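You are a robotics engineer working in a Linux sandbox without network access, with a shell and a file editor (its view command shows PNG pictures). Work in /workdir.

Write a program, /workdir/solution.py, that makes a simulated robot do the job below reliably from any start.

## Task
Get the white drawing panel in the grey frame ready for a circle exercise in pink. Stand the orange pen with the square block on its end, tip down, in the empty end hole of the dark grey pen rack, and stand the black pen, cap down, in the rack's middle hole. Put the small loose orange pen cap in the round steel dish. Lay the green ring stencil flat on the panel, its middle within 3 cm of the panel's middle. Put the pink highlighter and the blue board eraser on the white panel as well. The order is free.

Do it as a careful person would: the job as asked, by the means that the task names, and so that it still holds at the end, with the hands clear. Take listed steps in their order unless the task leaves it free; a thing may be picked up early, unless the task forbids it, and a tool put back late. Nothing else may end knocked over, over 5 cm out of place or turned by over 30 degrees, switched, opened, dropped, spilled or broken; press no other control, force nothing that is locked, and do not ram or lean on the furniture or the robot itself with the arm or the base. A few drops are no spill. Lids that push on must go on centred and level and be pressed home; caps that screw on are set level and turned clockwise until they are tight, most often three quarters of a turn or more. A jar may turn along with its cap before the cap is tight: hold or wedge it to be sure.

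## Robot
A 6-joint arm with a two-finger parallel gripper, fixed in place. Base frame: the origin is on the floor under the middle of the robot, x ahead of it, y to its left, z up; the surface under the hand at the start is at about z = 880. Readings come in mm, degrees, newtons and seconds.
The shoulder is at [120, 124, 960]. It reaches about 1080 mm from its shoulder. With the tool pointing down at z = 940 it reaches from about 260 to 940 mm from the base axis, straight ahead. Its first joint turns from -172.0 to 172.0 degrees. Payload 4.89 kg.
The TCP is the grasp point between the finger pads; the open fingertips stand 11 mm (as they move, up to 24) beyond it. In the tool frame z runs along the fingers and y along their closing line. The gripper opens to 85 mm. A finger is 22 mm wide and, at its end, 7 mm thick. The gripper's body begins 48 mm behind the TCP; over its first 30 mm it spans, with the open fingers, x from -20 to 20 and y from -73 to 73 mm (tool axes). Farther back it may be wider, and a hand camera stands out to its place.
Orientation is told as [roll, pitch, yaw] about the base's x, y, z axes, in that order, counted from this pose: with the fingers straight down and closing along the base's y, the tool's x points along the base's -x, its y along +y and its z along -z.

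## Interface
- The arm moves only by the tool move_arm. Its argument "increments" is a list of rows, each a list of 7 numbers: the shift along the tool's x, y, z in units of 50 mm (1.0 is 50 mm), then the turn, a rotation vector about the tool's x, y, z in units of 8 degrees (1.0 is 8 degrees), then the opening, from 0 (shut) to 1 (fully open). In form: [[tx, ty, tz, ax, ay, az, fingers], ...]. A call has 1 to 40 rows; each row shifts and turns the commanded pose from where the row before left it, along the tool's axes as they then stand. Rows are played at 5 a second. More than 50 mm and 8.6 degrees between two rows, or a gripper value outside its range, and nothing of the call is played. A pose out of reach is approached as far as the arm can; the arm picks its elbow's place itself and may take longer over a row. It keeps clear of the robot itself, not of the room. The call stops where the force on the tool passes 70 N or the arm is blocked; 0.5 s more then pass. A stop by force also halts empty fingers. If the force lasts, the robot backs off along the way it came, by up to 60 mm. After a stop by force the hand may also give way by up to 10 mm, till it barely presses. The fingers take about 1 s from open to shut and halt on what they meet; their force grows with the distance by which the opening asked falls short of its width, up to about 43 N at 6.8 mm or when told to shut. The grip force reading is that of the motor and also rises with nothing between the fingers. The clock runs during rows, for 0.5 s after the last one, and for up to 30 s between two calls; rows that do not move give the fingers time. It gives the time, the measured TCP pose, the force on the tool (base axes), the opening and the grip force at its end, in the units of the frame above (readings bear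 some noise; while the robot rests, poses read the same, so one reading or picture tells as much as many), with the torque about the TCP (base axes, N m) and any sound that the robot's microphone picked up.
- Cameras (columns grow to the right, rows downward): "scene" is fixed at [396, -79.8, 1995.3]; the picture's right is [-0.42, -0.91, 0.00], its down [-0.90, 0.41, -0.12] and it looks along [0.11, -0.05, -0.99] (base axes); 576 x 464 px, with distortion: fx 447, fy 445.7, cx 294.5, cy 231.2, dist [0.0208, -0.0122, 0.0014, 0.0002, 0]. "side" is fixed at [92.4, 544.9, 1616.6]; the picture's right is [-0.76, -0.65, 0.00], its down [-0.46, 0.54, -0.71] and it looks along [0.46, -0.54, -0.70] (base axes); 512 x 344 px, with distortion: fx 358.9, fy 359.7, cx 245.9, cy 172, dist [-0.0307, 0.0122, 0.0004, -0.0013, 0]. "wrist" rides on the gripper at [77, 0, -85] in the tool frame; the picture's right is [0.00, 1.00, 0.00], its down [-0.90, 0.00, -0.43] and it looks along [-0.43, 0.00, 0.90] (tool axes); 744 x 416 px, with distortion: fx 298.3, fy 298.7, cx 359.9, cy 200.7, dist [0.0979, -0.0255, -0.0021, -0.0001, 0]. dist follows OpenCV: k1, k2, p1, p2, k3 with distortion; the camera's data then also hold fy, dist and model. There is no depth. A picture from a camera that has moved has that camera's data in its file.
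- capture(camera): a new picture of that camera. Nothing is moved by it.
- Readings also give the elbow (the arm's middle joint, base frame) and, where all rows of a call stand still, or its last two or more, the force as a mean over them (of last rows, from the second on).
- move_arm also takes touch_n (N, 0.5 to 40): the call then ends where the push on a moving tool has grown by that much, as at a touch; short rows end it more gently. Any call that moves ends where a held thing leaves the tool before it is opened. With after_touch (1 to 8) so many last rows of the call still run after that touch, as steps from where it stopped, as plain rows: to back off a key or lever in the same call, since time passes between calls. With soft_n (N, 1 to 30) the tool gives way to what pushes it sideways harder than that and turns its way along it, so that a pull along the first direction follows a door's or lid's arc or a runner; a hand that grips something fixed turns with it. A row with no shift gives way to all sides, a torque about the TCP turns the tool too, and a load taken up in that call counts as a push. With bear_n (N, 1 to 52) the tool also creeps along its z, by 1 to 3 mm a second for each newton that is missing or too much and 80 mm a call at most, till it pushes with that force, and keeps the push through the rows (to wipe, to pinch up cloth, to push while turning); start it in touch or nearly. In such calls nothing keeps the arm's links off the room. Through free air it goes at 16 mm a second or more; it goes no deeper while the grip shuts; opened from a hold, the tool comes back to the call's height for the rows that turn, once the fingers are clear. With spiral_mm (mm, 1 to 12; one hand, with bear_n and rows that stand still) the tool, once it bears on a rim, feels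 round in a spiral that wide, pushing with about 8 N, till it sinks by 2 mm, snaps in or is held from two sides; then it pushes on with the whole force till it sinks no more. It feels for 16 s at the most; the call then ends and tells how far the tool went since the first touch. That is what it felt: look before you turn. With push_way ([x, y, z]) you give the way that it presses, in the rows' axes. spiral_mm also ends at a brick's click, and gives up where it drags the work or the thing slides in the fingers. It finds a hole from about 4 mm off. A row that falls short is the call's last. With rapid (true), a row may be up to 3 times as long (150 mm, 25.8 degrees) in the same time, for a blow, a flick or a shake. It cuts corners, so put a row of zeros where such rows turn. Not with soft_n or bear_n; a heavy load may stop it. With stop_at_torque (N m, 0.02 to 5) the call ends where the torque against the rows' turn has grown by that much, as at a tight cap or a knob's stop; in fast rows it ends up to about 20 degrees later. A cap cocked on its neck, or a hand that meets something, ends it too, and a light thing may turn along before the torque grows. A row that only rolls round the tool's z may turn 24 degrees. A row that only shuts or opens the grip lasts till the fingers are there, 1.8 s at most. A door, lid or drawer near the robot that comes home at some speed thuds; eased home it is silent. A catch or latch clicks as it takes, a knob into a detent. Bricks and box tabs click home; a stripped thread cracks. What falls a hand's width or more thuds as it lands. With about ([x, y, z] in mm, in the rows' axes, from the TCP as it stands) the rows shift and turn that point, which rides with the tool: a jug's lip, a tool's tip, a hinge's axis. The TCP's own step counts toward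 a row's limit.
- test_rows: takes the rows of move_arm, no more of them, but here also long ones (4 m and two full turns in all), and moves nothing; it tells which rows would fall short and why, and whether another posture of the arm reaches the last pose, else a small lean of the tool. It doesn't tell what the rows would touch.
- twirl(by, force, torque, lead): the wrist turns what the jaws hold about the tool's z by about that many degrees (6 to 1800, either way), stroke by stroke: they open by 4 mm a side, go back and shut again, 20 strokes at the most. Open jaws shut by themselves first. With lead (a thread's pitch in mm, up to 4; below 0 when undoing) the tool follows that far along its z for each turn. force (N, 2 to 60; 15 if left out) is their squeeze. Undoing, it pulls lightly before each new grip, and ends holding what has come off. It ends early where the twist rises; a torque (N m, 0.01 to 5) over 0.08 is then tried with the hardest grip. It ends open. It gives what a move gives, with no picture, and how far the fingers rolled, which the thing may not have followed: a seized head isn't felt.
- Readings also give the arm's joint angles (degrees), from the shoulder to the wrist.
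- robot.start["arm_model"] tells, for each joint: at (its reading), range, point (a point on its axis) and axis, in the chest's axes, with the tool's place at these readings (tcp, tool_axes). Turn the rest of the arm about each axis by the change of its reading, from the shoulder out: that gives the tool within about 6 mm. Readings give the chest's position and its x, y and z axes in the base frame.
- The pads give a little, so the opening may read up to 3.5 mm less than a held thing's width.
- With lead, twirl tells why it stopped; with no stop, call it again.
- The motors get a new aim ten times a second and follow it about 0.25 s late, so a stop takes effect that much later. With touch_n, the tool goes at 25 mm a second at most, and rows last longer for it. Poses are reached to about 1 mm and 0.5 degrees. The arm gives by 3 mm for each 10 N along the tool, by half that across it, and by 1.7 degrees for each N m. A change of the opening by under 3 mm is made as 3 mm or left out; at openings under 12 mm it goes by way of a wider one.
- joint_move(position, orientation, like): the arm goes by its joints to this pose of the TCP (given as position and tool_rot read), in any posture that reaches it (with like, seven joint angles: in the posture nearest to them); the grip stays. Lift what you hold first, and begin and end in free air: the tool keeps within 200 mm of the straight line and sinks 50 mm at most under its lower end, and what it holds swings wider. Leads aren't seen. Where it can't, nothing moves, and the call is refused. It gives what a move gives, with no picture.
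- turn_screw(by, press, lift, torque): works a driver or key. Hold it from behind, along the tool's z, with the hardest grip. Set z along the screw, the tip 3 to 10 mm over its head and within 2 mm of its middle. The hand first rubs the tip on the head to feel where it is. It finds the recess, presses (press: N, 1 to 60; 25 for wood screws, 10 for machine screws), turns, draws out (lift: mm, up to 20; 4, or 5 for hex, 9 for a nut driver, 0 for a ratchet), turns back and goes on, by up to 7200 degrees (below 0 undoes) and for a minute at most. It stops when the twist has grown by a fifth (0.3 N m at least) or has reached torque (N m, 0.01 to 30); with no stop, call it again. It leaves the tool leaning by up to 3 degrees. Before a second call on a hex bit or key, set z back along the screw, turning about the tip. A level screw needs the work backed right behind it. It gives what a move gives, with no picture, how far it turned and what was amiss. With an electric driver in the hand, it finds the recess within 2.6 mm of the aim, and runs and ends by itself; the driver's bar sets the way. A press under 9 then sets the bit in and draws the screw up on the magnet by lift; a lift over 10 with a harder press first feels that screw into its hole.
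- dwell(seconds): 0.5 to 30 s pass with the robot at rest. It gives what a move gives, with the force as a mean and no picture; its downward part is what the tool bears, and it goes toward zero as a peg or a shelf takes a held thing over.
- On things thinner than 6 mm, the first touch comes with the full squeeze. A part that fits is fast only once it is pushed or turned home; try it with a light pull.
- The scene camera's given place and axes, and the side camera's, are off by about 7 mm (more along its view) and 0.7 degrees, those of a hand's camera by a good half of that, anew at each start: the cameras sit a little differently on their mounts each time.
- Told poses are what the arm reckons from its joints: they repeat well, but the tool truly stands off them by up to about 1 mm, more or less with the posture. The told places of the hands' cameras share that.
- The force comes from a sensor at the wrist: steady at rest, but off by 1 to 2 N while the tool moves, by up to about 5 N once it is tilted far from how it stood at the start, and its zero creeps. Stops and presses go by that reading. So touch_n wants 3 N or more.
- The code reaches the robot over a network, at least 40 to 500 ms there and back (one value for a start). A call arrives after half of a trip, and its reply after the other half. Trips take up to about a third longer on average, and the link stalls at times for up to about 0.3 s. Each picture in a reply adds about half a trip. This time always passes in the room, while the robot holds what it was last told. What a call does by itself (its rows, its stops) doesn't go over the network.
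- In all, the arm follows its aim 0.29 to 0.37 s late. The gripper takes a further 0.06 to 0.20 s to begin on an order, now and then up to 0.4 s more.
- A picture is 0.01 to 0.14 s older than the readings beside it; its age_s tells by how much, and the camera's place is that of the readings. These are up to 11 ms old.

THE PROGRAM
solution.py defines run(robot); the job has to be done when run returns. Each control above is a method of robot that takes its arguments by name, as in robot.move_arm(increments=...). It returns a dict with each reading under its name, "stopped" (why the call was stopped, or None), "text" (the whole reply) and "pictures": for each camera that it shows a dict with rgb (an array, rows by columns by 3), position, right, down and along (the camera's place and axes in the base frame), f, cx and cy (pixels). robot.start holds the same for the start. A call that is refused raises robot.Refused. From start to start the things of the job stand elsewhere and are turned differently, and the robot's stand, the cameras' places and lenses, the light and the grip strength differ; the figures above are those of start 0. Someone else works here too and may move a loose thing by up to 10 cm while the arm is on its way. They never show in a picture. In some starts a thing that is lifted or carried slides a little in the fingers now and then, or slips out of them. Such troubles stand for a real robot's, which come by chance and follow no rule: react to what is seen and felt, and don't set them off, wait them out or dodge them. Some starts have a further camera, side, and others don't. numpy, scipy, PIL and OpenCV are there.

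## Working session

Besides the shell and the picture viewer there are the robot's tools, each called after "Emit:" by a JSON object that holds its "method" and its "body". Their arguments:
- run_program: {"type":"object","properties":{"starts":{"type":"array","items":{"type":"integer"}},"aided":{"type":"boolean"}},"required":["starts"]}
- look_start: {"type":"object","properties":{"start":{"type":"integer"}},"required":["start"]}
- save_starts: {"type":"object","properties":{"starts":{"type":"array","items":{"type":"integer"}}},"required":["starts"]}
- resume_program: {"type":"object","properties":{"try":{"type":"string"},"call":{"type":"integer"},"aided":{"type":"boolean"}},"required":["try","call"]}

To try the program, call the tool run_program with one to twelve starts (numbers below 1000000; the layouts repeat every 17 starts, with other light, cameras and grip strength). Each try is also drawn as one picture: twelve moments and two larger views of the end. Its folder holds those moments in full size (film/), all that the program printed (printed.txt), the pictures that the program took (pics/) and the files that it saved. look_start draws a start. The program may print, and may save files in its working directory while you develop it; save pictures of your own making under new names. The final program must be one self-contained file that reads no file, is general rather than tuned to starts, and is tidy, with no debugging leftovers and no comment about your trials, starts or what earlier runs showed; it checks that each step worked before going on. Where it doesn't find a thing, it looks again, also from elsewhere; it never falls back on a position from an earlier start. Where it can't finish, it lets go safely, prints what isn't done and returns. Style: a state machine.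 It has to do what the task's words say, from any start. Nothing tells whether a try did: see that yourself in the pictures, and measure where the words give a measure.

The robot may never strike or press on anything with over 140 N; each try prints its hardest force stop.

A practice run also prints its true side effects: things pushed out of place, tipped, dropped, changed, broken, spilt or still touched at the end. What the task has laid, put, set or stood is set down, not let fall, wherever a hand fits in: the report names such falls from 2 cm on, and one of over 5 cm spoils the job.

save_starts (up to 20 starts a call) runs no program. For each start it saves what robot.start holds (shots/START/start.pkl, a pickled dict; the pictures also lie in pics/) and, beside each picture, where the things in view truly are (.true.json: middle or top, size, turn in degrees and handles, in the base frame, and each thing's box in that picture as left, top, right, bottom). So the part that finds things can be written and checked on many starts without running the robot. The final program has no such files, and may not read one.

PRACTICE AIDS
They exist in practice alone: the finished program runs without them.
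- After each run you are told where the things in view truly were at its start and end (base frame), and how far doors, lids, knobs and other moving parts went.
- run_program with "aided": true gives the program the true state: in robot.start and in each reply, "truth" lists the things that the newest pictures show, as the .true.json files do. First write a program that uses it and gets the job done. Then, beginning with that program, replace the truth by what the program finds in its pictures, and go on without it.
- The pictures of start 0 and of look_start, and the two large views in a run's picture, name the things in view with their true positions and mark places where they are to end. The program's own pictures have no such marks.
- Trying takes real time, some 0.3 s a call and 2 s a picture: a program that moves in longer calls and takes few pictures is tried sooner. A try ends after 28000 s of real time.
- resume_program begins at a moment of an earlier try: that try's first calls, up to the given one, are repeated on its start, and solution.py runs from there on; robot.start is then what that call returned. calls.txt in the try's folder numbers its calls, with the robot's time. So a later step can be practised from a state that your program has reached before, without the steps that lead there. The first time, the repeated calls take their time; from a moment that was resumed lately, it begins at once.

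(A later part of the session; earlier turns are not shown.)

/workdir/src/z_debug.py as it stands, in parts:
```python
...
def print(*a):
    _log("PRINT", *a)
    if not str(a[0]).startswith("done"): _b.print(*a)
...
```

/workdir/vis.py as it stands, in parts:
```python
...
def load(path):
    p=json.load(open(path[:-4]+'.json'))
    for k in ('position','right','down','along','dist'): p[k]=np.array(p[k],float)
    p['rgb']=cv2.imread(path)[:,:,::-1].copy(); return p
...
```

```bash
cd /workdir; cat src/e_arm.py src/f_plan.py
```

```text
# --------------------------------------------------------------------------
# The arm's shape, and ways that keep it clear
# --------------------------------------------------------------------------

SHOULDER = np.array([60.0, 0.0, 960.0])
SIDE_OFFSET, UPPER_ARM, FOREARM, WRIST_LINK, TOOL_LENGTH = 134.0, 425.0, 392.0, 100.0, 242.0
JOINT_RANGES = np.array([(-166, 166), (-52, 108), (14, 152), (-60, 265), (25, 139), (-170, 170)])
BASE_RADIUS, LINK_RADIUS = 175.0, 62.0
FULL_OPENING = 85.0


def posture(at, axes):
    """The joint angles for a series of tool poses, and points along the arm's outer links."""
    def dot(first, second):
        return np.sum(first * second, axis=-1)

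    pointing = axes[:, :, 2]
    wrist = at - TOOL_LENGTH * pointing - SHOULDER
    aside = np.arcsin(SIDE_OFFSET / np.maximum(np.hypot(wrist[:, 0], wrist[:, 1]), SIDE_OFFSET))
    swing = np.arctan2(wrist[:, 1], wrist[:, 0]) - aside
    ahead = np.column_stack([np.cos(swing), np.sin(swing), 0 * swing])
    side = np.cross(Z, ahead)
    link = np.cross(pointing, side)
    link /= np.linalg.norm(link, axis=1, keepdims=True) + 1e-9
    end = wrist - WRIST_LINK * link - SIDE_OFFSET * side
    bend = np.arccos(np.clip((dot(end, end) - UPPER_ARM ** 2 - FOREARM ** 2) / (2 * UPPER_ARM * FOREARM), -1, 1))
    lean = np.arctan2(dot(end, ahead), end[:, 2]) - np.arctan2(FOREARM * np.sin(bend),
                                                               UPPER_ARM + FOREARM * np.cos(bend))
    nod = lean + bend + np.arctan2(link[:, 2], dot(link, ahead))
    spin = np.arctan2(dot(link, axes[:, :, 1]), -dot(link, axes[:, :, 0]))
    joints = np.degrees(np.column_stack([swing, lean, bend, nod, np.arccos(dot(pointing, side)), spin]))
    elbow = UPPER_ARM * (np.sin(lean)[:, None] * ahead + np.cos(lean)[:, None] * Z)
    points = [wrist, wrist - 40 * pointing, wrist - WRIST_LINK * link, wrist - 1.3 * WRIST_LINK * link,
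              end + 65 * side, end - 35 * side] + [end + share * (elbow - end) for share in np.arange(0, 1.1, 0.2)]
    return joints, np.stack(points, axis=1) + SHOULDER


def joint_margin(joints, links):
    """By how many degrees the joints are within their ranges, and clear of the robot's mast and its head."""
    swing, lean = joints[:, :2].T
    limits = [swing - np.interp(lean, [-8, 0, 20, 27, 44], [-103, -107, -107, -108.5, -115]),
              swing - np.interp(links[:, 4, 2], [1350, 1380, 1470], [-120, -103, -84]),
              lean - np.interp(swing, [18, 26, 40, 80, 100], [-52, -24, -14, -9, -3])]
    return np.column_stack([joints - JOINT_RANGES[:, 0], JOINT_RANGES[:, 1] - joints, *limits]).min(axis=1)


def hand_shape(opening):
    """Balls (x, y, z, radius) that fill the gripper and its camera, in the tool's frame."""
    tip, inner = finger_reach(opening), opening / 2
    pad = [(x, inner + 3.5, tip - back, 4.0) for x in (-7, 0, 7) for back in (4, 12, 21, 30)]
    links = [(x, y, z, 12.0) for x in (-8, 8) for y, z in
             [(inner + 11, tip - 42), *np.linspace((inner + 18, tip - 56), (60, -80), 4), (35, -80)]]
    finger = np.array(pad + links)
    body = [(0, 0, -88, 40), (0, 0, -125, 46), (0, 0, -165, 46), (0, 0, -205, 48),
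            (82, 0, -96, 32), (50, 0, -110, 28)]
    return np.vstack([finger, finger * (1, -1, 1, 1), body])


@dataclass
class Room:
    """What a hand of some shape has to keep clear of, and by how much sideways and in height."""

    obstacles: list
    floor: float
    shape: np.ndarray
    sideways: float
    above: float

    def slack(self, at, axes):
        """For each of a series of tool poses: by how much it is clear, and by how much in reach."""
        joints, links = posture(at, axes)
        balls = np.concatenate([np.einsum("nij,kj->nki", axes, self.shape[:, :3]) + at[:, None], links], axis=1)
        radii = np.concatenate([self.shape[:, 3], np.full(links.shape[1], LINK_RADIUS)])
        apart = distances(balls, self.obstacles, self.sideways - self.above) - self.above
        slack = (np.minimum(apart, balls[..., 2] - self.floor + 2.0) - radii).min(axis=1)
        return np.column_stack([slack, joint_margin(joints, links)])

    def fits(self, *poses):
        return all(self.slack(pose.at[None], pose.axes[None]).min() > 0 for pose in poses)


class Move:
    """The tool's way from one pose to another.

    A station on it has five numbers: the place of the foot (a point that rides
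    with the tool), and the shares of the turn about the vertical and of the lean.
    """

    def __init__(self, start, goal, foot=(0.0, 0.0, 0.0)):
        self.foot = np.array(foot, float)
        self.ends = np.array([(*start(foot), 0, 0), (*goal(foot), 1, 1)])
        self.yaw, goal_yaw = self.unwound_yaw(start), self.unwound_yaw(goal)
        self.swing = goal_yaw - self.yaw
        self.stance = turn(Z, -self.yaw) @ start.axes
        self.lean = turn_vector(turn(Z, -goal_yaw) @ goal.axes @ self.stance.T)

    @staticmethod
    def unwound_yaw(pose):
        """The tool's yaw, counted so that going from one to another keeps the last joint in range."""
        joints = posture(pose.at[None], pose.axes[None])[0][0]
        rough = joints[0] - joints[-1]
        return rough + wrap(bearing(pose.axes[:, 1]) - 90 - rough)

    def poses(self, stations):
        """The tool's places and axes at these stations."""
        swings = Rotation.from_rotvec(np.radians(np.outer(self.yaw + stations[:, 3] * self.swing, Z)))
        leans = Rotation.from_rotvec(np.radians(np.outer(stations[:, 4], self.lean)))
        axes = (swings * leans).as_matrix() @ self.stance
        return stations[:, :3] - axes @ self.foot, axes

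    def way(self, stations=None, step=44.0, turn_step=7.2):
        """The poses through the stations, or straight to the goal; each stretch starts and ends gently."""
        stations = self.ends if stations is None else stations
        series = [np.array(stations[:1], float)]
        for first, second in zip(stations, stations[1:]):
            change = np.subtract(second, first)
            angle = abs(change[3] * self.swing) + abs(change[4]) * length(self.lean)
            steps = max((length(change[:3]) + np.radians(angle) * length(self.foot)) / step, angle / turn_step)
            shares = np.cumsum([0.4] + [1.0] * int(np.ceil(steps - 0.8)) + [0.4])
            series.append(first + np.outer(shares / shares[-1], change))
        return self.poses(np.vstack(series))

    def is_clear(self, room, first, second):
        """Out of a tight place a way counts as clear as long as it gets no tighter."""
        for step in (80.0, 14.0):
            at, axes = self.way([first, second], step, 0.35 * step)
            slack = room.slack(at, axes)
            if np.any(slack < np.minimum(np.maximum.accumulate(slack) - 1.0, 0.0)):
                return False
            if np.abs(np.diff(posture(at, axes)[0], axis=0)).max() > 180:
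                return False
        return True

    def waypoints(self, heights):
        """Stations spread around the straight line, at these heights, with and without the lean."""
        first, last = self.ends[:, :2]
        span = length(last - first) + 1e-6
        along = turn(Z, bearing(last - first))[:2, :2]
        places = [(*first, 0.0), (*last, 1.0)] + [(*(first + near[:2]), 0.0) for near in disc(100.0, 0.0)[::2]]
        for ahead, aside in itertools.product(np.arange(-150, span + 200, 90), np.arange(-360, 361, 90)):
            places.append((*(first + along @ (ahead, aside)), np.clip(ahead / span, 0, 1)))
        leans = (0, 1) if length(self.lean) > 15 else (1,)
        return [(x, y, z, share, lean) for x, y, share in places for z in heights for lean in leans]

    def search(self, room, heights, risk=None, allowed=None):
        """The stations of a short clear way (A*), or None.  Where there is risk, the way counts as longer."""
        if not risk and self.is_clear(room, *self.ends):
            return self.ends
        nodes = np.array(self.waypoints({*heights, *self.ends[:, 2]}))
        if allowed:
            nodes = nodes[allowed(nodes[:, :3])]
        free = np.concatenate([room.slack(*self.poses(part)).min(axis=1) > 0 for part in np.array_split(nodes, 20)])
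        nodes = np.vstack([self.ends, nodes[free]])
        turning = 2.0 * np.array([abs(self.swing), length(self.lean)])

        def costs_from(node):
            change, rate = np.abs(nodes - nodes[node]), 1.0
            if risk:
                rate += risk(np.linspace(nodes[node, :3], nodes[:, :3], 9)).mean(axis=0)
                rate += 0.03 * length(self.lean) * np.maximum(nodes[:, 4], nodes[node, 4])
            return np.hypot(change[:, 0], change[:, 1]) * rate + change[:, 2] + change[:, 3:] @ turning

        ahead = 1.3 * (np.linalg.norm(nodes[:, :3] - nodes[1, :3], axis=1) + (1 - nodes[:, 3:]) @ turning)
        queue, reached, checks = [(0.0, 0.0, (0,))], np.zeros(len(nodes), bool), 0
        while queue and checks < 900:
            _, cost, path = heapq.heappop(queue)
            node = path[-1]
            if reached[node]:
                continue
            checks += 1
            if node and not self.is_clear(room, nodes[path[-2]], nodes[node]):
                continue
            if node == 1:
                return nodes[list(path)]
            reached[node] = True
            change, costs = nodes - nodes[node], cost + 40 + costs_from(node)
            in_line = (np.hypot(change[:, 0], change[:, 1]) < 1) | (np.abs(change[:, 2]) < 1)
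            for other in np.flatnonzero(in_line & (change[:, 4] >= 0) & ~reached):
                heapq.heappush(queue, (costs[other] + ahead[other], costs[other], (*path, other)))
        return None


# --------------------------------------------------------------------------
# The robot
# --------------------------------------------------------------------------


class Arm:
    """Moves the robot along poses and takes its pictures."""

    def __init__(self, robot):
        self.robot = robot
        self.reading = robot.start
        self.aim, self.asked = self.tool, FULL_OPENING
        self.mount_error = Pose(np.zeros(3), np.eye(3))

    @property
    def tool(self):
        axes = Rotation.from_euler("xyz", self.reading["tool_rot"], degrees=True).as_matrix() @ TOOL_DOWN
        return Pose(np.array(self.reading["position"], float), axes)

    @property
    def opening(self):
        return float(self.reading["opening"])

    def play(self, steps, **options):
        """Tells whether the steps ended at a touch; any other stop is a setback."""
        rows = [[*map(float, step), self.asked / FULL_OPENING] for step in steps]
        self.reading = self.robot.move_arm(increments=rows, **options)
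        stopped = self.reading["stopped"]
        if stopped or np.any(steps):
            self.aim = self.tool
        if stopped and not ("touch_n" in options and "as was asked" in stopped):
            raise Setback(stopped)
        return bool(stopped)

    def follow(self, at, axes, **options):
        for first in range(1, len(at), 36):
            steps, here = [], self.aim
            for there in map(Pose, at[first:first + 36], axes[first:first + 36]):
                change = here.inverse() @ there
                shift, spin = change.at / 50.0, turn_vector(change.axes) / 8.0
                parts = int(max(length(shift), length(spin))) + 1
                steps += [np.concatenate([shift, spin]) / parts] * parts
                here = there
            if self.play((steps + [np.zeros(6)] * 2)[:40], **options):
                return True
        if length(self.tool.at - at[-1]) > 8.0 and not options:
            raise Setback("the arm fell short of a pose")
        return False

    def go(self, goal):
        self.follow(*Move(self.tool, goal).way())

    def lower(self, by, force=4.0):
        """Lowers the tool slowly, and tells whether it touched something."""
        return self.follow(*Move(self.tool, self.tool.shifted(-by * Z)).way(step=3.5), touch_n=force)

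    def press(self, by):
        """Aims the tool below what it touches, so that it bears on it."""
        goal = self.aim.shifted(-by * Z)
        self.play([(*self.aim.inverse()(goal.at) / 50.0, 0, 0, 0), np.zeros(6), np.zeros(6)])
        self.aim = goal

    def set_opening(self, opening):
        self.asked = opening
        self.play([np.zeros(6)] * 3)

    def look(self, camera="wrist", at_fingers=False):
        self.reading = {**self.reading, **self.robot.capture(camera=camera)}
        view = View(self.reading["pictures"][camera])
        if camera == "wrist":
            view.camera = view.told @ self.mount_error
            if not at_fingers:
                view.hide_fingers(self.tool, self.opening)
        return view


# --------------------------------------------------------------------------
# Where to look from, how to hold a thing and where to take it
# --------------------------------------------------------------------------


@dataclass
class Handling:
    """How a thing is held.

    opening: on the way down.  squeeze: the opening asked for to hold it.
    spots: where along its length the pads may go.  gaps: left under the fingertips.
    turns, pitches, rolls: how the tool may stand to it.  lift: how high it is carried.
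    press: how far under the bench's top the fingertips are aimed while they shut.
    """

    opening: float
    spots: tuple
    gaps: tuple
    turns: tuple = (0, 180)
    pitches: tuple = (0, 12, -12, 24, -24, 36, -36)
    rolls: tuple = (0, 10, -10, 20, -20)
    squeeze: float = 0.0
    lift: float = 36.0
    press: float = 0.0


CARRYING = {
    "cap": Handling(36.0, (0, 7, -7), (1.5, 7.5), rolls=(0,), squeeze=7.0),
    "black pen": Handling(30.0, (0, 17, -17, 35, -35), (0.0,)),
    "orange pen": Handling(42.0, (56,), (2.0, 7.5)),
    "eraser": Handling(66.0, (0, 22, -22), (5.0, 12.0)),
    "highlighter": Handling(36.0, (0, 20, -20, 38, -38), (1.5, 5.0)),
    # The ring is so thin that the pads only get its edge if they bear on the bench.
    "ring": Handling(80.0, (0, 7, -7), (0.0,), pitches=(0,), rolls=(0,), squeeze=68.0, lift=19.0, press=6.0),
}
UPENDING = {
    "black pen": Handling(30.0, (17,), (0.0,), turns=(0,), pitches=(45,), rolls=(0,)),
    "orange pen": Handling(42.0, (56,), (2.0, 7.5), turns=(0,), pitches=(45,), rolls=(0,)),
}
DRAGGING = Handling(0.0, (0,), (0.0,), pitches=(0, 8, -8, 16, -16, 24, -24), rolls=(0,))
HOLE_OF = {"black pen": 0, "orange pen": 2}
HOVER, DESCENT, WITHDRAWAL, DRAG_SLACK = 105.0, 36.0, 65.0, 13.0
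HIGH_OVER_HOLE, LOW_OVER_HOLE = 42.0, 14.0


@dataclass
class Grip:
    """The tool's pose at the thing, and the thing's pose in the tool once it is held.

    floor: the height of what is under the fingertips.  gap: how far over it they are to shut.
    bite: how far the pads reach past the thing's middle.
    """

    handling: Handling
    tool: Pose
    held: Pose
    floor: float
    gap: float
    bite: float

    @property
    def hover(self):
        return self.tool @ Pose(-HOVER * Z, np.eye(3))


@dataclass
class Delivery:
    """The thing's pose at the end, and the tool's poses on the way to over there."""

    goal: Pose
    way: tuple
    low: bool = True


def leaning(yaw, pitch=0.0, roll=0.0):
    """The tool's axes; with no lean the camera trails when the tool moves along the yaw."""
    return turn(Z, yaw) @ turn(X, roll) @ turn(Y, pitch) @ TOOL_DOWN


def outward(point):
    return bearing(point - SHOULDER)


def remoteness(points):
    """0 within easy reach, 1 where the tool can hardly be brought down straight."""
    return ramp(np.linalg.norm((points - SHOULDER)[..., :2], axis=-1), 760.0, 860.0)


def angle_between(first, second):
    return length(turn_vector(first.axes.T @ second.axes))


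class Planner:
    def __init__(self, bench, mount):
        self.bench = bench
        self.mount = mount

    def room(self, opening, sideways, above, without=(), load=()):
        shape = np.vstack([hand_shape(opening), *[(*point, 0.0) for point in load]])
        return Room(self.bench.obstacles(without), self.bench.height, shape, sideways, above)

    def travel(self, start, goal):
        """The poses of an empty hand on its way, or None."""
        move = Move(start, goal)
        stations = move.search(self.room(FULL_OPENING, 20.0, 12.0), self.bench.height + np.array([220, 320]))
        return None if stations is None else move.way(stations)

    def viewpoints(self, point, distance, lean, swing):
        """Tool poses from which the wrist camera sees a point, the nearest to the wish first.

        lean: how far the tool points outward.  swing: its turn from the line out of the shoulder.
        """
        room = self.room(FULL_OPENING, 24.0, 16.0)
        ray = self.mount((0.0, -0.15 * distance, distance))
        changes = itertools.product((0, 25, -25, 50, -50, 85, -85), (0, 12, -15, 25), (0, 60, 120))
        for turned, leaned, raised in sorted(changes, key=lambda change: np.abs(change) @ (1, 3, 0.8)):
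            axes = leaning(outward(point) + swing + turned, -lean - leaned)
            pose = Pose(point - axes @ ray + raised * Z, axes)
            if room.fits(pose):
                yield pose

    def grip(self, sighting, handling, yaw, pitch, roll, spot, gap):
        pose, is_round, heading = sighting.pose, not sighting.model.period, turn(Z, yaw) @ X
        axes, centre = leaning(yaw, pitch, roll), pose.at + spot * (heading if is_round else pose.axes[:, 0])
        width = min(sighting.model.width, handling.opening)
        tips = np.vstack([fingertips(handling.opening), fingertips(width)]) @ axes.T
        floor = self.bench.surface(centre + tips - tips.mean(axis=0)).max()
        tool = Pose(centre + axes[:, 2] * (floor + gap - tips[:, 2].min() - centre[2]) / axes[2, 2], axes)
        held = tool.inverse() @ Pose(pose.at, turn(heading, roll) @ pose.axes)
        lower_side = tool.inverse()(centre)[2] + abs(held.axes[1, 2]) * width / 2
        return Grip(handling, tool, held, floor, gap, finger_reach(width) - lower_side)

    def grips(self, name, sighting, handling, tool):
        """The grips that can be reached, the easiest from the tool's present pose first."""
        pose = sighting.pose
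        yaws = pose.yaw + np.array(handling.turns) if sighting.model.period else \
            self.bench.pose("panel").yaw + np.arange(0, 360, 30)
        options = [(option, self.grip(sighting, handling, *option)) for option in
                   itertools.product(yaws, handling.pitches, handling.rolls, handling.spots, handling.gaps)]

        def effort(option):
            (yaw, pitch, roll, spot, gap), grip = option
            turning = abs(wrap(yaw - outward(pose.at))) + angle_between(tool, grip.tool)
            return abs(pitch) + 2.5 * abs(roll) + 0.8 * abs(spot) + gap + turning / 8 + 40 * max(1 - grip.bite, 0)

        near, far = self.room(handling.opening, 4.0, 0.5, [name]), self.room(FULL_OPENING, 22.0, 14.0)
        for _, grip in sorted(options, key=effort):
            if near.fits(*(grip.tool.shifted(up * Z) for up in (0, DESCENT, 70))) and far.fits(grip.hover):
                yield grip

    def goals(self, name, model):
        """The poses in which a thing may end, each with a cost."""
        bench, panel, yaws = self.bench, self.bench.pose("panel"), range(0, 360, 15)
        if name in HOLE_OF:
            hole, across = bench.hole(HOLE_OF[name]), bench.pose("rack").yaw + 90
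            middle = hole + (model.half[0] - HOLE_DEPTH) * Z
            return [(Pose(middle, turn(Z, across + yaw) @ turn(Y, -90)), 2 * abs(wrap(2 * yaw))) for yaw in yaws]
        if name in ("cap", "ring"):
            x, y, _ = bench.pose("dish" if name == "cap" else "panel").at
            return [(bench.resting(model, x, y, panel.yaw + yaw), 0) for yaw in yaws]
        usual = 90.0 if name == "eraser" else -90.0
        return [(bench.resting(model, *panel((0, y, 0))[:2], panel.yaw + yaw), abs(y - usual))
                for y in (90, -90, 100, -100, 80, -80) for yaw in (0, 180)]

    def resting_places(self, name, model, near):
        """Free places at the front of the bench, each with a cost."""
        obstacles, places = self.bench.obstacles([name]), []
        for x, y in itertools.product((-340, -300), range(-650, 300, 50)):
            point = self.bench.pose("panel")((x, y, 0))
            pose = self.bench.resting(model, point[0], point[1], outward(point))
            if distances(pose(hull(model)), obstacles).min() > 45:
                places.append((pose, length(point - near)))
        return sorted(places, key=lambda place: place[1])

    def arrivals(self, name, model, tool, held, goals):
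        """The goals at which the hand can let go, the easiest first, each with the move to over it."""
        handling, floor = CARRYING[name], self.bench.height
        carrying = self.room(model.width, 12.0, 4.0, [name], held(hull(model)))
        releasing = self.room(model.width + 12, 3.0, 0.5, [name])

        def effort(option):
            end = option[0] @ held.inverse()
            return option[1] + 0.3 * abs(Move(tool, end).swing) + abs(wrap(end.yaw + 180 - outward(end.at))) * 0.5

        for goal, _ in sorted(goals, key=effort):
            tips = (goal @ held.inverse())(fingertips(model.width))
            goal = goal.shifted(max(np.max(self.bench.surface(tips) - tips[:, 2]), 0.0) * Z)
            end = goal @ held.inverse()
            foot = held(-model.half[0] * X if is_upright(goal) else -model.half[2] * Z)
            height = RACK_TOP + HIGH_OVER_HOLE if is_upright(goal) else \
                DISH_TOP + 9 if name == "cap" else handling.lift
            over = end.shifted((floor + height - end(foot)[2]) * Z)
            if (releasing.fits(end, end @ Pose(-WITHDRAWAL * Z, np.eye(3)))
                    and carrying.fits(over, over if is_upright(goal) else end.shifted(12 * Z))):
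                lifted = tool.shifted(max(floor + handling.lift - tool(foot)[2], 0.0) * Z)
                yield goal, Move(lifted, over, foot)

    def delivery(self, name, model, tool, held, goals):
        """A low way from the tool's pose to over one of the goals, or None."""
        bench, handling = self.bench, CARRYING[name]
        carrying = self.room(model.width, 12.0, 4.0, [name], held(hull(model)))
        heights = bench.height + handling.lift + np.array([0, 13, 25, 140])

        def risk(places):
            """If the thing slips out, it should not fall far, nor land on the frame or far from the robot."""
            at_frame = np.all(np.abs(bench.pose("panel").inverse()(places)[..., :2]) < FRAME_HALF + 50, axis=-1)
            return 0.06 * np.maximum(places[..., 2] - heights[0], 0) + 0.75 * np.maximum(at_frame, remoteness(places))

        for goal, move in itertools.islice(self.arrivals(name, model, tool, held, goals), 2):
            stations = move.search(carrying, heights, risk, lambda places: bench.covers(places, 50.0))
            if stations is not None:
                low = stations[:, 2].max() < max(move.ends[1, 2], heights[2]) + 1
                return Delivery(goal, move.way([(*tool(move.foot), 0, 0), *stations], step=32.0), low)
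        return None

    def direct(self, name, sighting, handling, tool, goals):
        """A grip and a delivery to one of the goals, a low one if there is any; or None."""
        useful = (grip for grip in itertools.islice(self.grips(name, sighting, handling, tool), 80)
                  if any(self.arrivals(name, sighting.model, grip.tool, grip.held, goals)))
        plans = []
        for grip in itertools.islice(useful, 8):
            delivery = self.delivery(name, sighting.model, grip.tool, grip.held, goals)
            if delivery and delivery.low:
                return grip, delivery
            if delivery:
                plans.append((grip, delivery))
        return plans[0] if plans else None

    def staged(self, name, sighting, tool, goals):
        """As direct, to a place from which a pen can be upended."""
        for place in self.resting_places(name, sighting.model, sighting.pose.at)[:10]:
            if self.direct(name, Sighting(sighting.model, place[0]), UPENDING[name], tool, goals):
                plan = self.direct(name, sighting, CARRYING[name], tool, [place])
                if plan:
                    return plan
        return None

    def dragged(self, name, sighting, tool):
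        """As direct, for sliding the ring to the panel's middle or to a freer place close by."""
        bench, pose, panel = self.bench, sighting.pose, self.bench.pose("panel")
        obstacles, room = bench.obstacles([name]), self.room(0.0, 2.0, -2.0, [name])

        def crowding(goal):
            free = min(distances(goal(hull(sighting.model)), obstacles).min(), 40)
            return 0.1 * length(goal.at - panel.at) + 50 * remoteness(goal.at) - free

        goals = [bench.resting(sighting.model, *place[:2], 0.0)
                 for place in [panel.at, *(pose.at + disc(65.0, 0.0)[::2])] if bench.covers(place, 50.0)]
        grips = list(itertools.islice(self.grips(name, sighting, DRAGGING, tool), 8))
        for goal, grip in itertools.product([goals[0], *sorted(goals[1:], key=crowding)[:4]], grips):
            pull = (goal.at - pose.at) * (1, 1, 0)
            move = Move(grip.tool, grip.tool.shifted(pull * (1 + DRAG_SLACK / length(pull))))
            if move.is_clear(room, *move.ends):
                return grip, Delivery(goal, move.way(step=4.0))
        return None

    def transfer(self, name, tool, stubborn=False):
        """A grip and a delivery to where the thing belongs, or else to where it is easier to take; or None."""
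        sighting = self.bench.seen[name]
        goals = self.goals(name, sighting.model)
        if name in UPENDING:
            return self.direct(name, sighting, UPENDING[name], tool, goals) or self.staged(name, sighting, tool, goals)
        plan = self.direct(name, sighting, CARRYING[name], tool, goals)
        if name == "ring" and (stubborn or not plan or plan[0].bite < 0.5):
            return self.dragged(name, sighting, tool) or plan
        return plan
```

```bash
cd /workdir; cat src/c_vision.py src/z_debug.py ex_slip.py
```

```text
# --------------------------------------------------------------------------
# Pictures
# --------------------------------------------------------------------------

# Hue, hue tolerance and half of the usual saturation, in the plane log(R/G), log(B/G).
COLOURS = {
    "green": (-163.0, 16.0, 0.22),
    "blue": (122.0, 16.0, 0.22),
    "pink": (21.0, 11.0, 0.17),
    "orange": (-60.0, 11.0, 0.36),
    "vermilion": (-24.0, 9.0, 0.28),
    "beige": (-65.0, 22.0, 0.10),
}


def finger_reach(opening):
    """How far the fingertips stand beyond the TCP."""
    return float(np.interp(opening, [0, 20, 30, 44, 60, 72, 85], [24.4, 24.4, 23.7, 22.0, 19.1, 15.8, 11.1]))


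def fingertips(opening):
    """The outer corners of the fingertips, in the tool's frame."""
    return box((-11, 11), (-opening / 2 - 7, opening / 2 + 7), (finger_reach(opening),))


class View:
    """One picture with its camera."""

    def __init__(self, picture):
        self.rgb = np.asarray(picture["rgb"], np.float32)
        axes = np.column_stack([picture["right"], picture["down"], picture["along"]])
        self.told = Pose(np.array(picture["position"], float), Rotation.from_matrix(axes).as_matrix())
        self.camera = self.told
        self.focal = np.array([picture["f"], picture.get("fy", picture["f"])], float)
        self.middle = np.array([picture["cx"], picture["cy"]], float)
        self.dist = np.array(picture.get("dist", np.zeros(5)), float)
        self.open = np.ones(self.rgb.shape[:2], np.float32)
        self.maps = {}

    def project(self, points):
        seen = self.camera.inverse()(points)
        depth = np.maximum(seen[..., 2], 1.0)
        x, y = (np.clip(seen[..., i] / depth, -1.6, 1.6) for i in (0, 1))
        k1, k2, p1, p2, k3 = self.dist
        r2 = np.minimum(x * x + y * y, 2.4)
        radial = 1 + r2 * (k1 + r2 * (k2 + r2 * k3))
        bent = [x * radial + 2 * p1 * x * y + p2 * (r2 + 2 * x * x),
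                y * radial + 2 * p2 * x * y + p1 * (r2 + 2 * y * y)]
        return np.stack(bent, axis=-1) * self.focal + self.middle

    def pixel_size(self, point):
        return max(float(self.camera.inverse()(point)[2]), 30.0) / self.focal[0]

    def hide_fingers(self, tool, opening):
        """Marks the part of a wrist picture that the gripper fills."""
        tip, inner = finger_reach(opening) + 2, opening / 2 - 1
        for side in (-1, 1):
            pad = box((-13, 13), side * np.array([inner, inner + 14]), (tip - 36, tip))
            links = np.vstack([box((-16, 16), side * np.array([inner - 2, inner + 26]), (tip - 32,)),
                               box((-20, 20), side * np.array([8, 78]), (-50,))])
            for points in (pad, links):
                outline = cv2.convexHull(self.project(tool(points)).astype(np.int32))
                cv2.fillConvexPoly(self.open, outline, 0.0)

    def sample(self, image, pixels):
        return map_coordinates(image, [pixels[..., 1], pixels[..., 0]], order=1, mode="constant")

    def top_view(self, image, places):
        pixels = self.project(places).astype(np.float32)
        return cv2.remap(image, pixels[..., 0], pixels[..., 1], cv2.INTER_LINEAR)

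    @cached_property
    def plain(self):
        """The pixels that are neither dark nor burnt out; most of them are grey."""
        brightest = self.rgb.max(axis=2)
        return (brightest > 70) & (brightest < 245) | (brightest == np.median(brightest).round())

    @cached_property
    def chroma(self):
        logs = np.log(cv2.GaussianBlur(self.rgb, (0, 0), 0.6) + 12.0)
        chroma = logs[..., [0, 2]] - logs[..., [1]]
        return chroma - np.median(chroma[self.plain], axis=0)

    @cached_property
    def light(self):
        logs = np.log(cv2.GaussianBlur(self.rgb.mean(axis=2), (0, 0), 0.6) + 12.0)
        return logs - np.median(logs[self.plain])

    def looks(self, look):
        """A map that is higher, by about 1, where the picture has this look."""
        if look not in self.maps:
            self.maps[look] = self._look_map(look).astype(np.float32)
        return self.maps[look]

    def _look_map(self, look):
        red, blue = self.chroma[..., 0], self.chroma[..., 1]
        strength = np.hypot(red, blue)
        grey = ramp(strength, 0.35, 0.2)
        if look in COLOURS:
            hue, tolerance, half = COLOURS[look]
            off = np.abs(wrap(np.degrees(np.arctan2(blue, red)) - hue))
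            found = ramp(strength, 0.6 * half, 1.4 * half) * ramp(off, 1.6 * tolerance, tolerance)
            return found * ramp(strength, 0.6, 0.4) if look == "beige" else found
        if look == "white":
            tint = cv2.GaussianBlur(0.5 * red + 0.85 * blue, (0, 0), 1.0)
            return np.clip(tint / 0.045, -1.2, 1.4) * grey
        if look == "slim":
            height = max(self.camera.at[2] - BENCH_HEIGHT, 100.0)
            size = 2 * int(14.0 * self.focal[0] / height) + 3
            kernel = cv2.getStructuringElement(cv2.MORPH_ELLIPSE, (size, size))
            return ramp(cv2.morphologyEx(self.light, cv2.MORPH_BLACKHAT, kernel), 0.12, 0.6) * grey
        if look == "dark":
            return np.clip(-self.light / 0.4, 0.0, 3.0)
        if look == "black":
            return -self.light / 0.5
        return np.clip(-self.light / 0.25, -1.0, 2.0)


def outline_fit(view, model, pose, reach):
    """How well the picture changes across the model's outline: 1 is a full step all round.

    Gives the mean over the whole outline, and the share of the outline that is in view.
    """
    steps = np.array([0.35, 0.7, 1.0]) * max(reach / view.pixel_size(pose.at), 1.5)
    lengthwise = view.project(pose(X)) - view.project(pose.at)
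    lengthwise /= length(lengthwise) + 1e-9
    gain = total = seen = 0.0
    for part in model.parts:
        corners = cv2.convexHull(view.project(pose(part.points)).astype(np.float32))[:, 0].astype(float)
        sides = np.roll(corners, -1, axis=0) - corners
        spans = np.linalg.norm(sides, axis=1) + 1e-9
        reached = np.cumsum(spans)
        along = (np.arange(160) + 0.5) / 160 * reached[-1]
        side = np.searchsorted(reached, along)
        way = sides[side] / spans[side, None]
        points = corners[side] + way * (along - reached[side] + spans[side])[:, None]
        normals = way[:, ::-1] * (1.0, -1.0)
        outward = steps[:, None, None] * normals
        image = view.looks(part.look)
        step = (view.sample(image, points - outward) - view.sample(image, points + outward)).mean(axis=0)
        step = np.abs(step) if part.look == "edge" else np.sign(part.weight) * step
        visible = view.sample(view.open, points - outward[-1]) * view.sample(view.open, points + outward[-1])
        weights = abs(part.weight) * reached[-1] * (1 + model.ends * (normals @ lengthwise) ** 2)
        gain += weights @ (1.25 * np.tanh(step / 0.9) * visible)
        seen += weights @ visible
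        total += weights.sum()
    return gain / total, seen / total


def weakest_part(view, model, pose):
    """The fit of the part that shows least; what is out of view is given some credit."""
    fits = [outline_fit(view, replace(model, parts=[part]), pose, model.detail)
            for part in model.parts if part.weight > 0]
    return min(fit + 0.3 * (1 - seen) for fit, seen in fits)


def fit_outline(view, model, place, scales, stiffness=0.0):
    """Fits place(change) to the picture; scales are the changes that move it by about 1 mm."""
    scales = np.array(scales, float)

    def misfit(change, reach):
        return stiffness * np.sum(change ** 2) - outline_fit(view, model, place(change * scales), reach)[0]

    change = np.zeros(len(scales))
    for reach in (2.0 * model.detail, model.detail):
        simplex = np.vstack([change, change + 0.8 * reach * np.eye(len(scales))])
        options = {"initial_simplex": simplex, "xatol": 0.05, "fatol": 1e-3, "maxfev": 80 * len(scales)}
        change = minimize(misfit, change, args=(reach,), method="Nelder-Mead", options=options).x
    pose = place(change * scales)
    fit, seen = outline_fit(view, model, pose, model.detail)
    return Sighting(model, pose, fit / max(seen, 0.7))


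def fit_held(view, model, tool, held):
    """A pen's pose in the fingers, between which it may have slid and turned."""
    hinge = held.inverse().at[0] * X

    def place(change):
        slide, pivot, aside, skew = change
        turned = Pose(hinge + aside * Y, turn(Z, skew) @ turn(Y, pivot))
        return tool @ held @ turned @ Pose(slide * X - hinge, np.eye(3))

    def fit_near(start):
        found = fit_outline(view, model, lambda change: place(change + start), (1.0, 1.5, 0.5, 0.3), 1e-4)
        return found.fit - 0.002 * np.abs(start).sum(), found.pose

    starts = sorted(itertools.product(range(-21, 22, 3), range(-45, 16, 3), [0], [0]),
                    key=lambda start: -outline_fit(view, model, place(start), 3.5)[0])
    fit, pose = max(map(fit_near, [(0, 0, 0, 0), *starts[:3]]), key=lambda found: found[0])
    if fit < 0.3:
        raise Setback("the pen is not seen in the fingers")
    return tool.inverse() @ pose


def fit_hole(view, hole):
    """The middle of a hole's mouth, from a place near by."""
    found = fit_outline(view, HOLE, lambda change: Pose(hole + (*change, 0.0), np.eye(3)), (1.0, 1.0))
    if found.fit < HOLE.least_fit:
        raise Setback("the hole is not where it was")
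    return found.pose.at


def fit_standing(view, model, hole):
    """The pose of a pen that stands in this hole, or None."""
    mouth = HOLE_DEPTH - model.half[0]
    parts = [Part(part.look, np.maximum(part.points, (mouth + 12, -99, -99)), part.weight) for part in model.parts]

    def place(change):
        axes = turn((*change[:2], 0.0), 1.0) @ turn(Z, bearing(hole - view.camera.at)) @ turn(Y, -90)
        return Pose(hole + (*change[2:], 0.0), axes) @ Pose(-mouth * X, np.eye(3))

    visible = Model(parts, model.half, [], 0.0, detail=4.0)
    found = fit_outline(view, visible, place, (1.0, 1.0, 0.5, 0.5), stiffness=2e-4)
    return found.pose if found.fit > 0.4 else None


def template(model, look, yaw, step):
    """The model's parts of one look from above: positive on them, negative around them."""
    margin = 2.5 * model.detail
    half = int((length(model.half[:2]) + margin) / step) + 2
    filled = np.zeros((2 * half + 1, 2 * half + 1), np.uint8)
    for part in model.parts:
        if part.look == look:
            corners = ((part.points @ turn(Z, yaw).T)[:, :2] / step + half) * 16
            cv2.fillConvexPoly(filled, cv2.convexHull(corners.astype(np.int32)), int(part.weight > 0), shift=4)
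    around = (cv2.distanceTransform(1 - filled, cv2.DIST_L2, 3) * step <= margin) & (filled == 0)
    return (filled / filled.sum() - around / around.sum()).astype(np.float32)


def likely_places(view, model, middle, radius, height, allowed, count):
    """The places (x, y, yaw) where the model, seen from above, matches best."""
    step = max(model.detail * 0.7, radius / 300.0)
    offsets = np.arange(-radius - model.half[0], radius + model.half[0], step)
    xs, ys = np.meshgrid(middle[0] + offsets, middle[1] + offsets)
    places = np.stack([xs, ys, np.full_like(xs, height)], axis=-1)
    looks = sorted({part.look for part in model.parts})
    tops = {look: view.top_view(view.looks(look) * view.open, places) for look in looks}
    if any(np.ptp(top) < 0.3 for top in tops.values()):
        return []
    turn_step = np.clip(1.2 * np.degrees(model.detail * 2 / max(model.half[:2])), 4.0, 30.0)
    yaws = np.arange(0.0, model.period, turn_step) if model.period else [0.0]
    best, best_yaw = np.full(xs.shape, -np.inf), np.zeros(xs.shape)
    for yaw in yaws:
        match = np.mean([cv2.filter2D(tops[look], -1, template(model, look, yaw, step),
                                      borderType=cv2.BORDER_CONSTANT) for look in looks], axis=0)
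        best_yaw[match > best] = yaw
        best = np.maximum(best, match)
    best[(view.top_view(view.open, places) < 0.5) | ~allowed(places)] = -np.inf
    found = []
    while len(found) < count and best.max() > 0.15:
        peak = np.unravel_index(best.argmax(), best.shape)
        found.append((xs[peak], ys[peak], best_yaw[peak]))
        best[np.hypot(xs - xs[peak], ys - ys[peak]) < max(0.6 * max(model.half[:2]), 20.0)] = -np.inf
    return found


def calibrate_mount(views, middle):
    """Finds how the wrist camera truly sits, from marks on the bench seen in several views.

    Gives the correction in the camera's own axes and the height of the bench, or None.
    """
    offsets = np.arange(-260.0, 260.0)
    xs, ys = np.meshgrid(middle[0] + offsets, middle[1] + offsets)
    places = np.stack([xs, ys, np.full_like(xs, middle[2])], axis=-1)
    patch, roam = 11, 15
    tops = [cv2.GaussianBlur(view.top_view(view.light, places), (0, 0), 1.0) for view in views]
    room = np.ones((2 * (patch + roam) + 1,) * 2, np.uint8)
    clear = [cv2.erode((view.top_view(view.open, places) > 0.99).astype(np.uint8), room, borderValue=0)
             for view in views]
    pairs = []
    for first, second in itertools.combinations(range(len(views)), 2):
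        marks = cv2.goodFeaturesToTrack(tops[first], 80, 0.02, 18, mask=clear[first] & clear[second],
                                        blockSize=9)
        for u, v in [] if marks is None else marks[:, 0].astype(int):
            window = patch + roam
            match = cv2.matchTemplate(tops[second][v - window:v + window + 1, u - window:u + window + 1],
                                      tops[first][v - patch:v + patch + 1, u - patch:u + patch + 1],
                                      cv2.TM_CCOEFF_NORMED)
            _, peak, _, (i, j) = cv2.minMaxLoc(match)
            if peak > 0.85 and 0 < i < 2 * roam and 0 < j < 2 * roam:
                fine = [(a - c) / (2 * (a - 2 * b + c) - 1e-9)
                        for a, b, c in (match[j, i - 1:i + 2], match[j - 1:j + 2, i])]
                moved = places[v, u] + (i - roam + fine[0], j - roam + fine[1], 0.0)
                pairs.append([(views[k].told, views[k].camera.inverse()(point))
                              for k, point in ((first, places[v, u]), (second, moved))])
    if len(pairs) < 40:
        return None
    origins = np.array([[told.at for told, _ in pair] for pair in pairs])
    axes = np.array([[told.axes for told, _ in pair] for pair in pairs])
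    rays = np.array([[ray for _, ray in pair] for pair in pairs])

    def gaps(values):
        starts = origins + axes @ values[:3]
        ways = np.einsum("pkij,pkj->pki", axes @ turn(values[3:6], 1.0), rays)
        hits = starts + ways * ((middle[2] + values[6] - starts[..., 2]) / ways[..., 2])[..., None]
        return (hits[:, 0] - hits[:, 1])[:, :2]

    def residuals(values):
        return np.concatenate([gaps(values).ravel(), values / [4, 4, 6, 0.4, 0.4, 0.4, 6]])

    values = np.zeros(7)
    for tolerance in (4.0, 1.5, 0.7):
        values = least_squares(residuals, values, loss="cauchy", f_scale=tolerance).x
    if np.sum(np.linalg.norm(gaps(values), axis=1) < 1.5) < 30:
        return None
    return Pose(values[:3], turn(values[3:6], 1.0)), middle[2] + values[6]




# ---- debugging wrapper (not part of the final program)
import time as _time, builtins as _b
_LOG = open("log.txt", "w")
_T = {"truth": [], "job": None, "n": 0}
np.set_printoptions(precision=1, suppress=True, linewidth=200)
def _log(*a):
    _LOG.write(" ".join(map(str, a)) + "\n"); _LOG.flush()
def print(*a):
    _log("PRINT", *a)
    if not str(a[0]).startswith("done"): _b.print(*a)
def _wrap(owner, name, after):
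    old = getattr(owner, name) if not isinstance(owner, dict) else owner[name]
    def new(*a, **k):
        t = _time.process_time()
        try: r = old(*a, **k)
        except Setback as e:
            after(e, _time.process_time() - t, *a, **k); raise
        after(r, _time.process_time() - t, *a, **k); return r
    if isinstance(owner, dict): owner[name] = new
    else: setattr(owner, name, new)
def _play(r, t, arm, steps, **o):
    d = arm.reading
    _log(f"    mv t={d['time']} n={len(steps)} {'touch ' if o else ''}{d['position']} {d['tool_rot']} F{d['contact_force']} o={d['opening']}/{arm.asked:.0f} g={d['grasp_force']}", d["stopped"] or "", d.get("sound", "") or "")
_wrap(Arm, "play", _play)
def _look(r, t, arm, camera="wrist", **k):
    _T["truth"] = arm.reading.get("truth", []); _T["n"] += 1; r.n = _T["n"]
    _log(f"   PIC {_T['n']} {camera} t={arm.reading['time']}")
_wrap(Arm, "look", _look)
_N = {"eraser": "board eraser", "ring": "circle stencil", "highlighter": "highlighter", "dish": "steel parts dish", "black pen": "worn pen", "rack": "pen rack", "orange pen": "pen", "cap": "pen cap", "panel": "drawing frame"}
def _err(name, pose):
    at = pose((4, 0, 0)) if name == "black pen" else pose.at
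    c = [np.array(t["centre"]) - at for t in _T["truth"] if t["name"] == _N[name] and "centre" in t]
    return f"true-est {min(c, key=length)}" if c else ""
def _search(r, t, bench, view, name, middle, radius):
    _log(f"     search {name} r={radius:.0f} {t:.1f}s", [(round(float(s.fit), 2), s.pose.at.round().tolist(), round(s.pose.yaw)) for s in r[:3]], _err(name, r[0].pose) if r else "")
_wrap(Bench, "search", _search)
_wrap(globals(), "calibrate_mount", lambda r, t, *a: _log("   calib", r and (r[0].at, turn_vector(r[0].axes) * 10, r[1]), f"{t:.1f}s"))
def _held(r, t, view, model, tool, held):
    if isinstance(r, Exception): return
    tip = -model.half[0] * X
    _log("   held: tip moved (world)", (tool @ r)(tip) - (tool @ held)(tip), "turn", turn_vector(held.axes.T @ r.axes), "fit", np.array(outline_fit(view, model, tool @ r, 3)) * 100, _err(_T["job"].name, tool @ r), f"{t:.1f}s")
_wrap(globals(), "fit_held", _held)
_wrap(globals(), "fit_hole", lambda r, t, view, hole: _log("   hole", r, "" if isinstance(r, Exception) else (r - hole, round(outline_fit(view, HOLE, Pose(r, np.eye(3)), 3)[0], 2))))
_wrap(globals(), "fit_standing", lambda r, t, *a: _log("   standing", r and r.axes[:, 0] * 100))
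_wrap(Planner, "transfer", lambda r, t, *a, **k: _log(f"   plan {t:.1f}s", "" if not r or isinstance(r, Exception) else (r[0].tool.at, r[0].tool.axes[:, 2] * 100, r[0].gap, "goal", r[1].goal.at, len(r[1].way[0]))))
for _s in State:
    if _s is not State.DONE:
        def _mk(n, old):
            def new(job):
                _T["job"] = job; _log(n.upper(), job.name); return old(job)
            return new
        setattr(Job, _s.name.lower(), _mk(_s.name, getattr(Job, _s.name.lower())))

_carry = Job.carry
def _slipping(job):
    todo = SLIPS.get(round(job.arm.robot.start["position"][0]), [])
    for item in todo:
        if item[0] == job.name:
            todo.remove(item); at, axes = job.delivery.way; k = max(int(item[1] * len(at)), 2)
            _log("EXP slip", item, k, len(at)); job.arm.follow(at[:k], axes[:k])
            asked = job.arm.asked; job.arm.set_opening(job.arm.opening + 8); job.arm.set_opening(asked)
            raise Setback("test slip")
    return _carry(job)
Job.carry = _slipping
```

```bash
cd /workdir; cat ed.py; cat mock.py | head -150; ls runs | tail -20; cat shots/0/pics/*scene*.true.json | python -c "
import json,sys
d=json.load(sys.stdin)
for t in (d if isinstance(d,list) else d.get('things',d)):
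    print(t)
" | cut -c1-420 | head -40
```

```text
def sub(f,a,b,n=1):
    p='/workdir/src/'+f; s=open(p).read()
    assert a in s,(f,a)
    assert n==0 or s.count(a)==n,(f,a,s.count(a))
    open(p,'w').write(s.replace(a,b))
def between(f,a,b,new):
    p='/workdir/src/'+f; s=open(p).read()
    i=s.index(a); j=s.index(b,i+1) if b else len(s)
    open(p,'w').write(s[:i]+new+s[j:])
"""Control-flow fuzz: python mock.py module seed count rate"""
import sys,importlib,pickle,traceback,io,contextlib,copy,time,numpy as np
import t_plan
P=importlib.import_module(sys.argv[1]); from scipy.spatial.transform import Rotation
seed,count,rate=int(sys.argv[2]),int(sys.argv[3]),float(sys.argv[4])
Pose=P.Pose
class Refused(Exception): pass
class Robot:
    Refused=Refused
    def __init__(s,n,rng):
        s.start=pickle.load(open(f'shots/{n}/start.pkl','rb')); s.rng=rng; s.t=0; s.calls=0
        b=t_plan.setup(n); s.b=P.Bench(); s.b.seen={k:P.Sighting(P.MODELS[k][0],Pose(v.pose.at,v.pose.axes),0.9) for k,v in b.seen.items()}
        s.tool=Pose(np.array(s.start['position']),Rotation.from_euler('xyz',s.start['tool_rot'],degrees=True).as_matrix()@P.TOOL_DOWN); s.o=85.; s.held=None
    def bad(s,k=1): return s.rng.random()<rate*k
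    def reply(s,stopped=None):
        s.calls+=1; assert s.calls<4000
        return dict(position=list(s.tool.at),tool_rot=list(Rotation.from_matrix(s.tool.axes@P.TOOL_DOWN).as_euler('xyz',degrees=True)),opening=s.o,stopped=stopped,time=s.t,contact_force=[0,0,0],grasp_force=0,pictures=s.start['pictures'])
    def capture(s,camera): return s.reply()
    def drop(s):
        n,h=s.held; p=s.tool@h; s.held=None; m=s.b.seen[n].model
        hole=n in P.HOLE_OF and P.is_upright(p) and p.at[2]<975 and P.length((p.at-s.b.hole(P.HOLE_OF[n]))[:2])<8
        s.b.seen[n].pose=p if hole else s.b.resting(m,*p.at[:2],p.yaw)
    def move_arm(s,increments,touch_n=None,bear_n=None):
        assert 1<=len(increments)<=40
        if s.bad(0.1): raise Refused('no')
        for r in increments:
            assert P.length(r[:3])<=1.0001 and P.length(r[3:6])<=1.07 and 0<=r[6]<=1,r
            s.t+=0.2; old=s.tool; s.tool=s.tool@Pose(50*np.array(r[:3]),P.turn(r[3:6],8.)); want=85*r[6]
            if bear_n: s.b.seen['ring'].pose=s.b.resting(P.MODELS['ring'][0],*s.tool.at[:2],0)
            if s.held:
                s.b.seen[s.held[0]].pose=s.tool@s.held[1]
                if want>s.o+1: s.drop()
                elif s.bad(0.2): s.drop(); s.o=want; return s.reply('the held thing left the tool')
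            if not s.held:
                for n in P.TASKS:
                    w=s.b.seen[n].model.width; q=s.tool.inverse()@s.b.pose(n)
                    if want<w<s.o and abs(q.at[1])<6 and P.length(q.at)<75 and abs(q.at[2])<70 and not s.bad(2): s.held=n,q; want=w; break
                s.o=want
            if s.bad(0.02): return s.reply('force')
            if touch_n:
                pts=s.tool(P.fingertips(s.o)); d=(pts[:,2]-s.b.surface(pts)).min()
                if s.held: pts=s.b.pose(s.held[0])(P.hull(s.b.seen[s.held[0]].model)); d=min(d,(pts[:,2]-s.b.surface(pts)).min()+(0 if not P.is_upright(s.b.pose(s.held[0])) else -6))
                if d<0 or s.bad(0.1): s.tool=s.tool.shifted(-min(d,0)*P.Z); return s.reply('changed by as much as was asked')
        return s.reply()
R=None
if hasattr(P,'_log'): P.Arm.look.__closure__
def search(b,view,name,middle,radius):
    t=R.b.seen[name]
    if R.bad() or P.length((t.pose.at-middle)[:2])>radius or P.is_upright(t.pose): return []
    return [copy.copy(t)]
def maybe(v):
    if R.bad(): raise P.Setback('mock')
    return v
P.Bench.search=search; P.Bench.refresh=lambda *a:None; P.Bench.orient_rack=lambda *a:None
P.calibrate_mount=lambda *a: None if R.bad() else (Pose(np.zeros(3),np.eye(3)),880.)
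P.fit_held=lambda view,model,tool,held: maybe(R.held[1] if R.held else held)
P.fit_hole=lambda view,hole: maybe(hole)
def standing(view,model,hole):
    p=[t.pose for t in R.b.seen.values() if t.model is model][0]
    return p if P.is_upright(p) and not R.bad() else None
P.fit_standing=standing
P.fit_outline=lambda view,model,place,*a: P.Sighting(model,place(np.zeros(2)),float(bool(R.held)))
for i in (range(count) if len(sys.argv)<6 else [int(sys.argv[5])]):
    rng=np.random.default_rng([seed,i]); n=int(rng.integers(17)); R=Robot(n,rng); out=io.StringIO(); t0=time.time()
    try:
        with contextlib.redirect_stdout(out): P.run(R)
    except Exception: print(out.getvalue()[-600:]); traceback.print_exc()
    L=out.getvalue().splitlines()
    print(i,n,'calls',R.calls,'setbacks',sum('done' not in l for l in L),'unplaced',[k for k in P.TASKS if not R.b.in_place(k)],'said',sum('NOT' in l for l in L),'held' if R.held else '',f'o={R.o:.0f} z={R.tool.at[2]:.0f} {time.time()-t0:.0f}s',flush=True)
    if len(sys.argv)>5 and int(sys.argv[5])==i: print(out.getvalue()); [print(k,R.b.pose('panel').inverse()(v.pose.at).round(),round(v.pose.yaw-R.b.pose('panel').yaw)) for k,v in R.b.seen.items()]
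023_start3
023_start7
024_start0
024_start11
024_start15
024_start3
024_start4
024_start8
025_start11
025_start13
025_start135
025_start14
025_start3
025_start7
026_start1
026_start13
026_start135
026_start14
026_start3
026_start6
{'name': 'pen', 'centre': [809.0, 167.0, 894.0], 'size': [25.0, 25.0, 137.0], 'yaw': 107.0, 'tilt': 94, 'foot_top_z': [877.0, 912.0], 'box': [116, 153, 158, 198]}
{'name': 'pen rack first hole', 'top': [540.0, -166.0, 886.0], 'size': [17.0, 17.0], 'yaw': -90.0}
{'name': 'worn pen', 'centre': [432.0, -22.0, 886.0], 'size': [11.0, 11.0, 137.0], 'yaw': -90.0, 'tilt': 90, 'foot_top_z': [878.0, 893.0]}
{'name': 'pen cap', 'centre': [540.0, 69.0, 893.0], 'size': [13.0, 12.0, 27.0], 'yaw': -90.0, 'tilt': 0, 'foot_top_z': [880.0, 907.0], 'box': [214, 256, 219, 261]}
{'name': 'steel parts dish', 'centre': [440.0, 237.0, 901.0], 'size': [150.0, 146.0, 42.0], 'yaw': -44.0, 'tilt': 0, 'foot_top_z': [880.0, 922.0], 'box': [135, 293, 200, 358]}
{'name': 'circle stencil', 'centre': [397.0, -478.0, 881.0], 'size': [72.0, 72.0, 2.0], 'yaw': 43.0, 'tilt': 0, 'foot_top_z': [880.0, 882.0], 'box': [427, 204, 456, 232]}
{'name': 'white drawing panel', 'top': [798.0, 74.0, 885.0], 'size': [250.0, 150.0], 'yaw': -90.0}
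{'name': 'highlighter', 'centre': [857.0, -358.0, 888.0], 'size': [122.0, 17.0, 17.0], 'yaw': 56.0, 'tilt': 0, 'foot_top_z': [880.0, 897.0], 'box': [296, 71, 344, 85]}
{'name': 'board eraser', 'centre': [674.0, -170.0, 894.0], 'size': [102.0, 44.0, 28.0], 'yaw': 165.0, 'tilt': 0, 'foot_top_z': [880.0, 908.0], 'box': [272, 148, 295, 190]}
{'name': 'pen', 'centre': [540.0, -208.0, 961.0], 'size': [11.0, 11.0, 137.0], 'yaw': -86.0, 'tilt': 180, 'foot_top_z': [893.0, 1030.0], 'box': [318, 199, 326, 211]}
{'name': 'pen', 'centre': [540.0, -292.0, 961.0], 'size': [11.0, 11.0, 137.0], 'yaw': -88.0, 'tilt': 180, 'foot_top_z': [893.0, 1030.0], 'box': [350, 182, 360, 196]}
{'name': 'pen rack', 'centre': [540.0, -250.0, 914.0], 'size': [212.0, 62.0, 68.0], 'yaw': -90.0, 'tilt': 0, 'foot_top_z': [880.0, 948.0], 'box': [292, 171, 382, 233]}
{'name': 'pen', 'centre': [540.0, -334.0, 961.0], 'size': [11.0, 11.0, 137.0], 'yaw': -93.0, 'tilt': 180, 'foot_top_z': [893.0, 1030.0], 'box': [366, 175, 377, 189]}
{'name': 'pen cap', 'centre': [369.0, -23.0, 885.0], 'size': [13.0, 12.0, 27.0], 'yaw': -90.0, 'tilt': 90, 'foot_top_z': [877.0, 893.0], 'box': [280, 301, 285, 311]}
{'name': 'white drawing panel', 'centre': [798.0, 67.0, 884.0], 'size': [303.0, 181.0, 2.0], 'yaw': -90.0, 'tilt': 0, 'foot_top_z': [883.0, 885.0], 'box': [114, 116, 238, 218]}
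{'name': 'drawing frame', 'centre': [800.0, 75.0, 883.0], 'size': [312.0, 212.0, 14.0], 'yaw': -90.0, 'tilt': 0, 'foot_top_z': [876.0, 890.0], 'box': [102, 105, 237, 230]}
```

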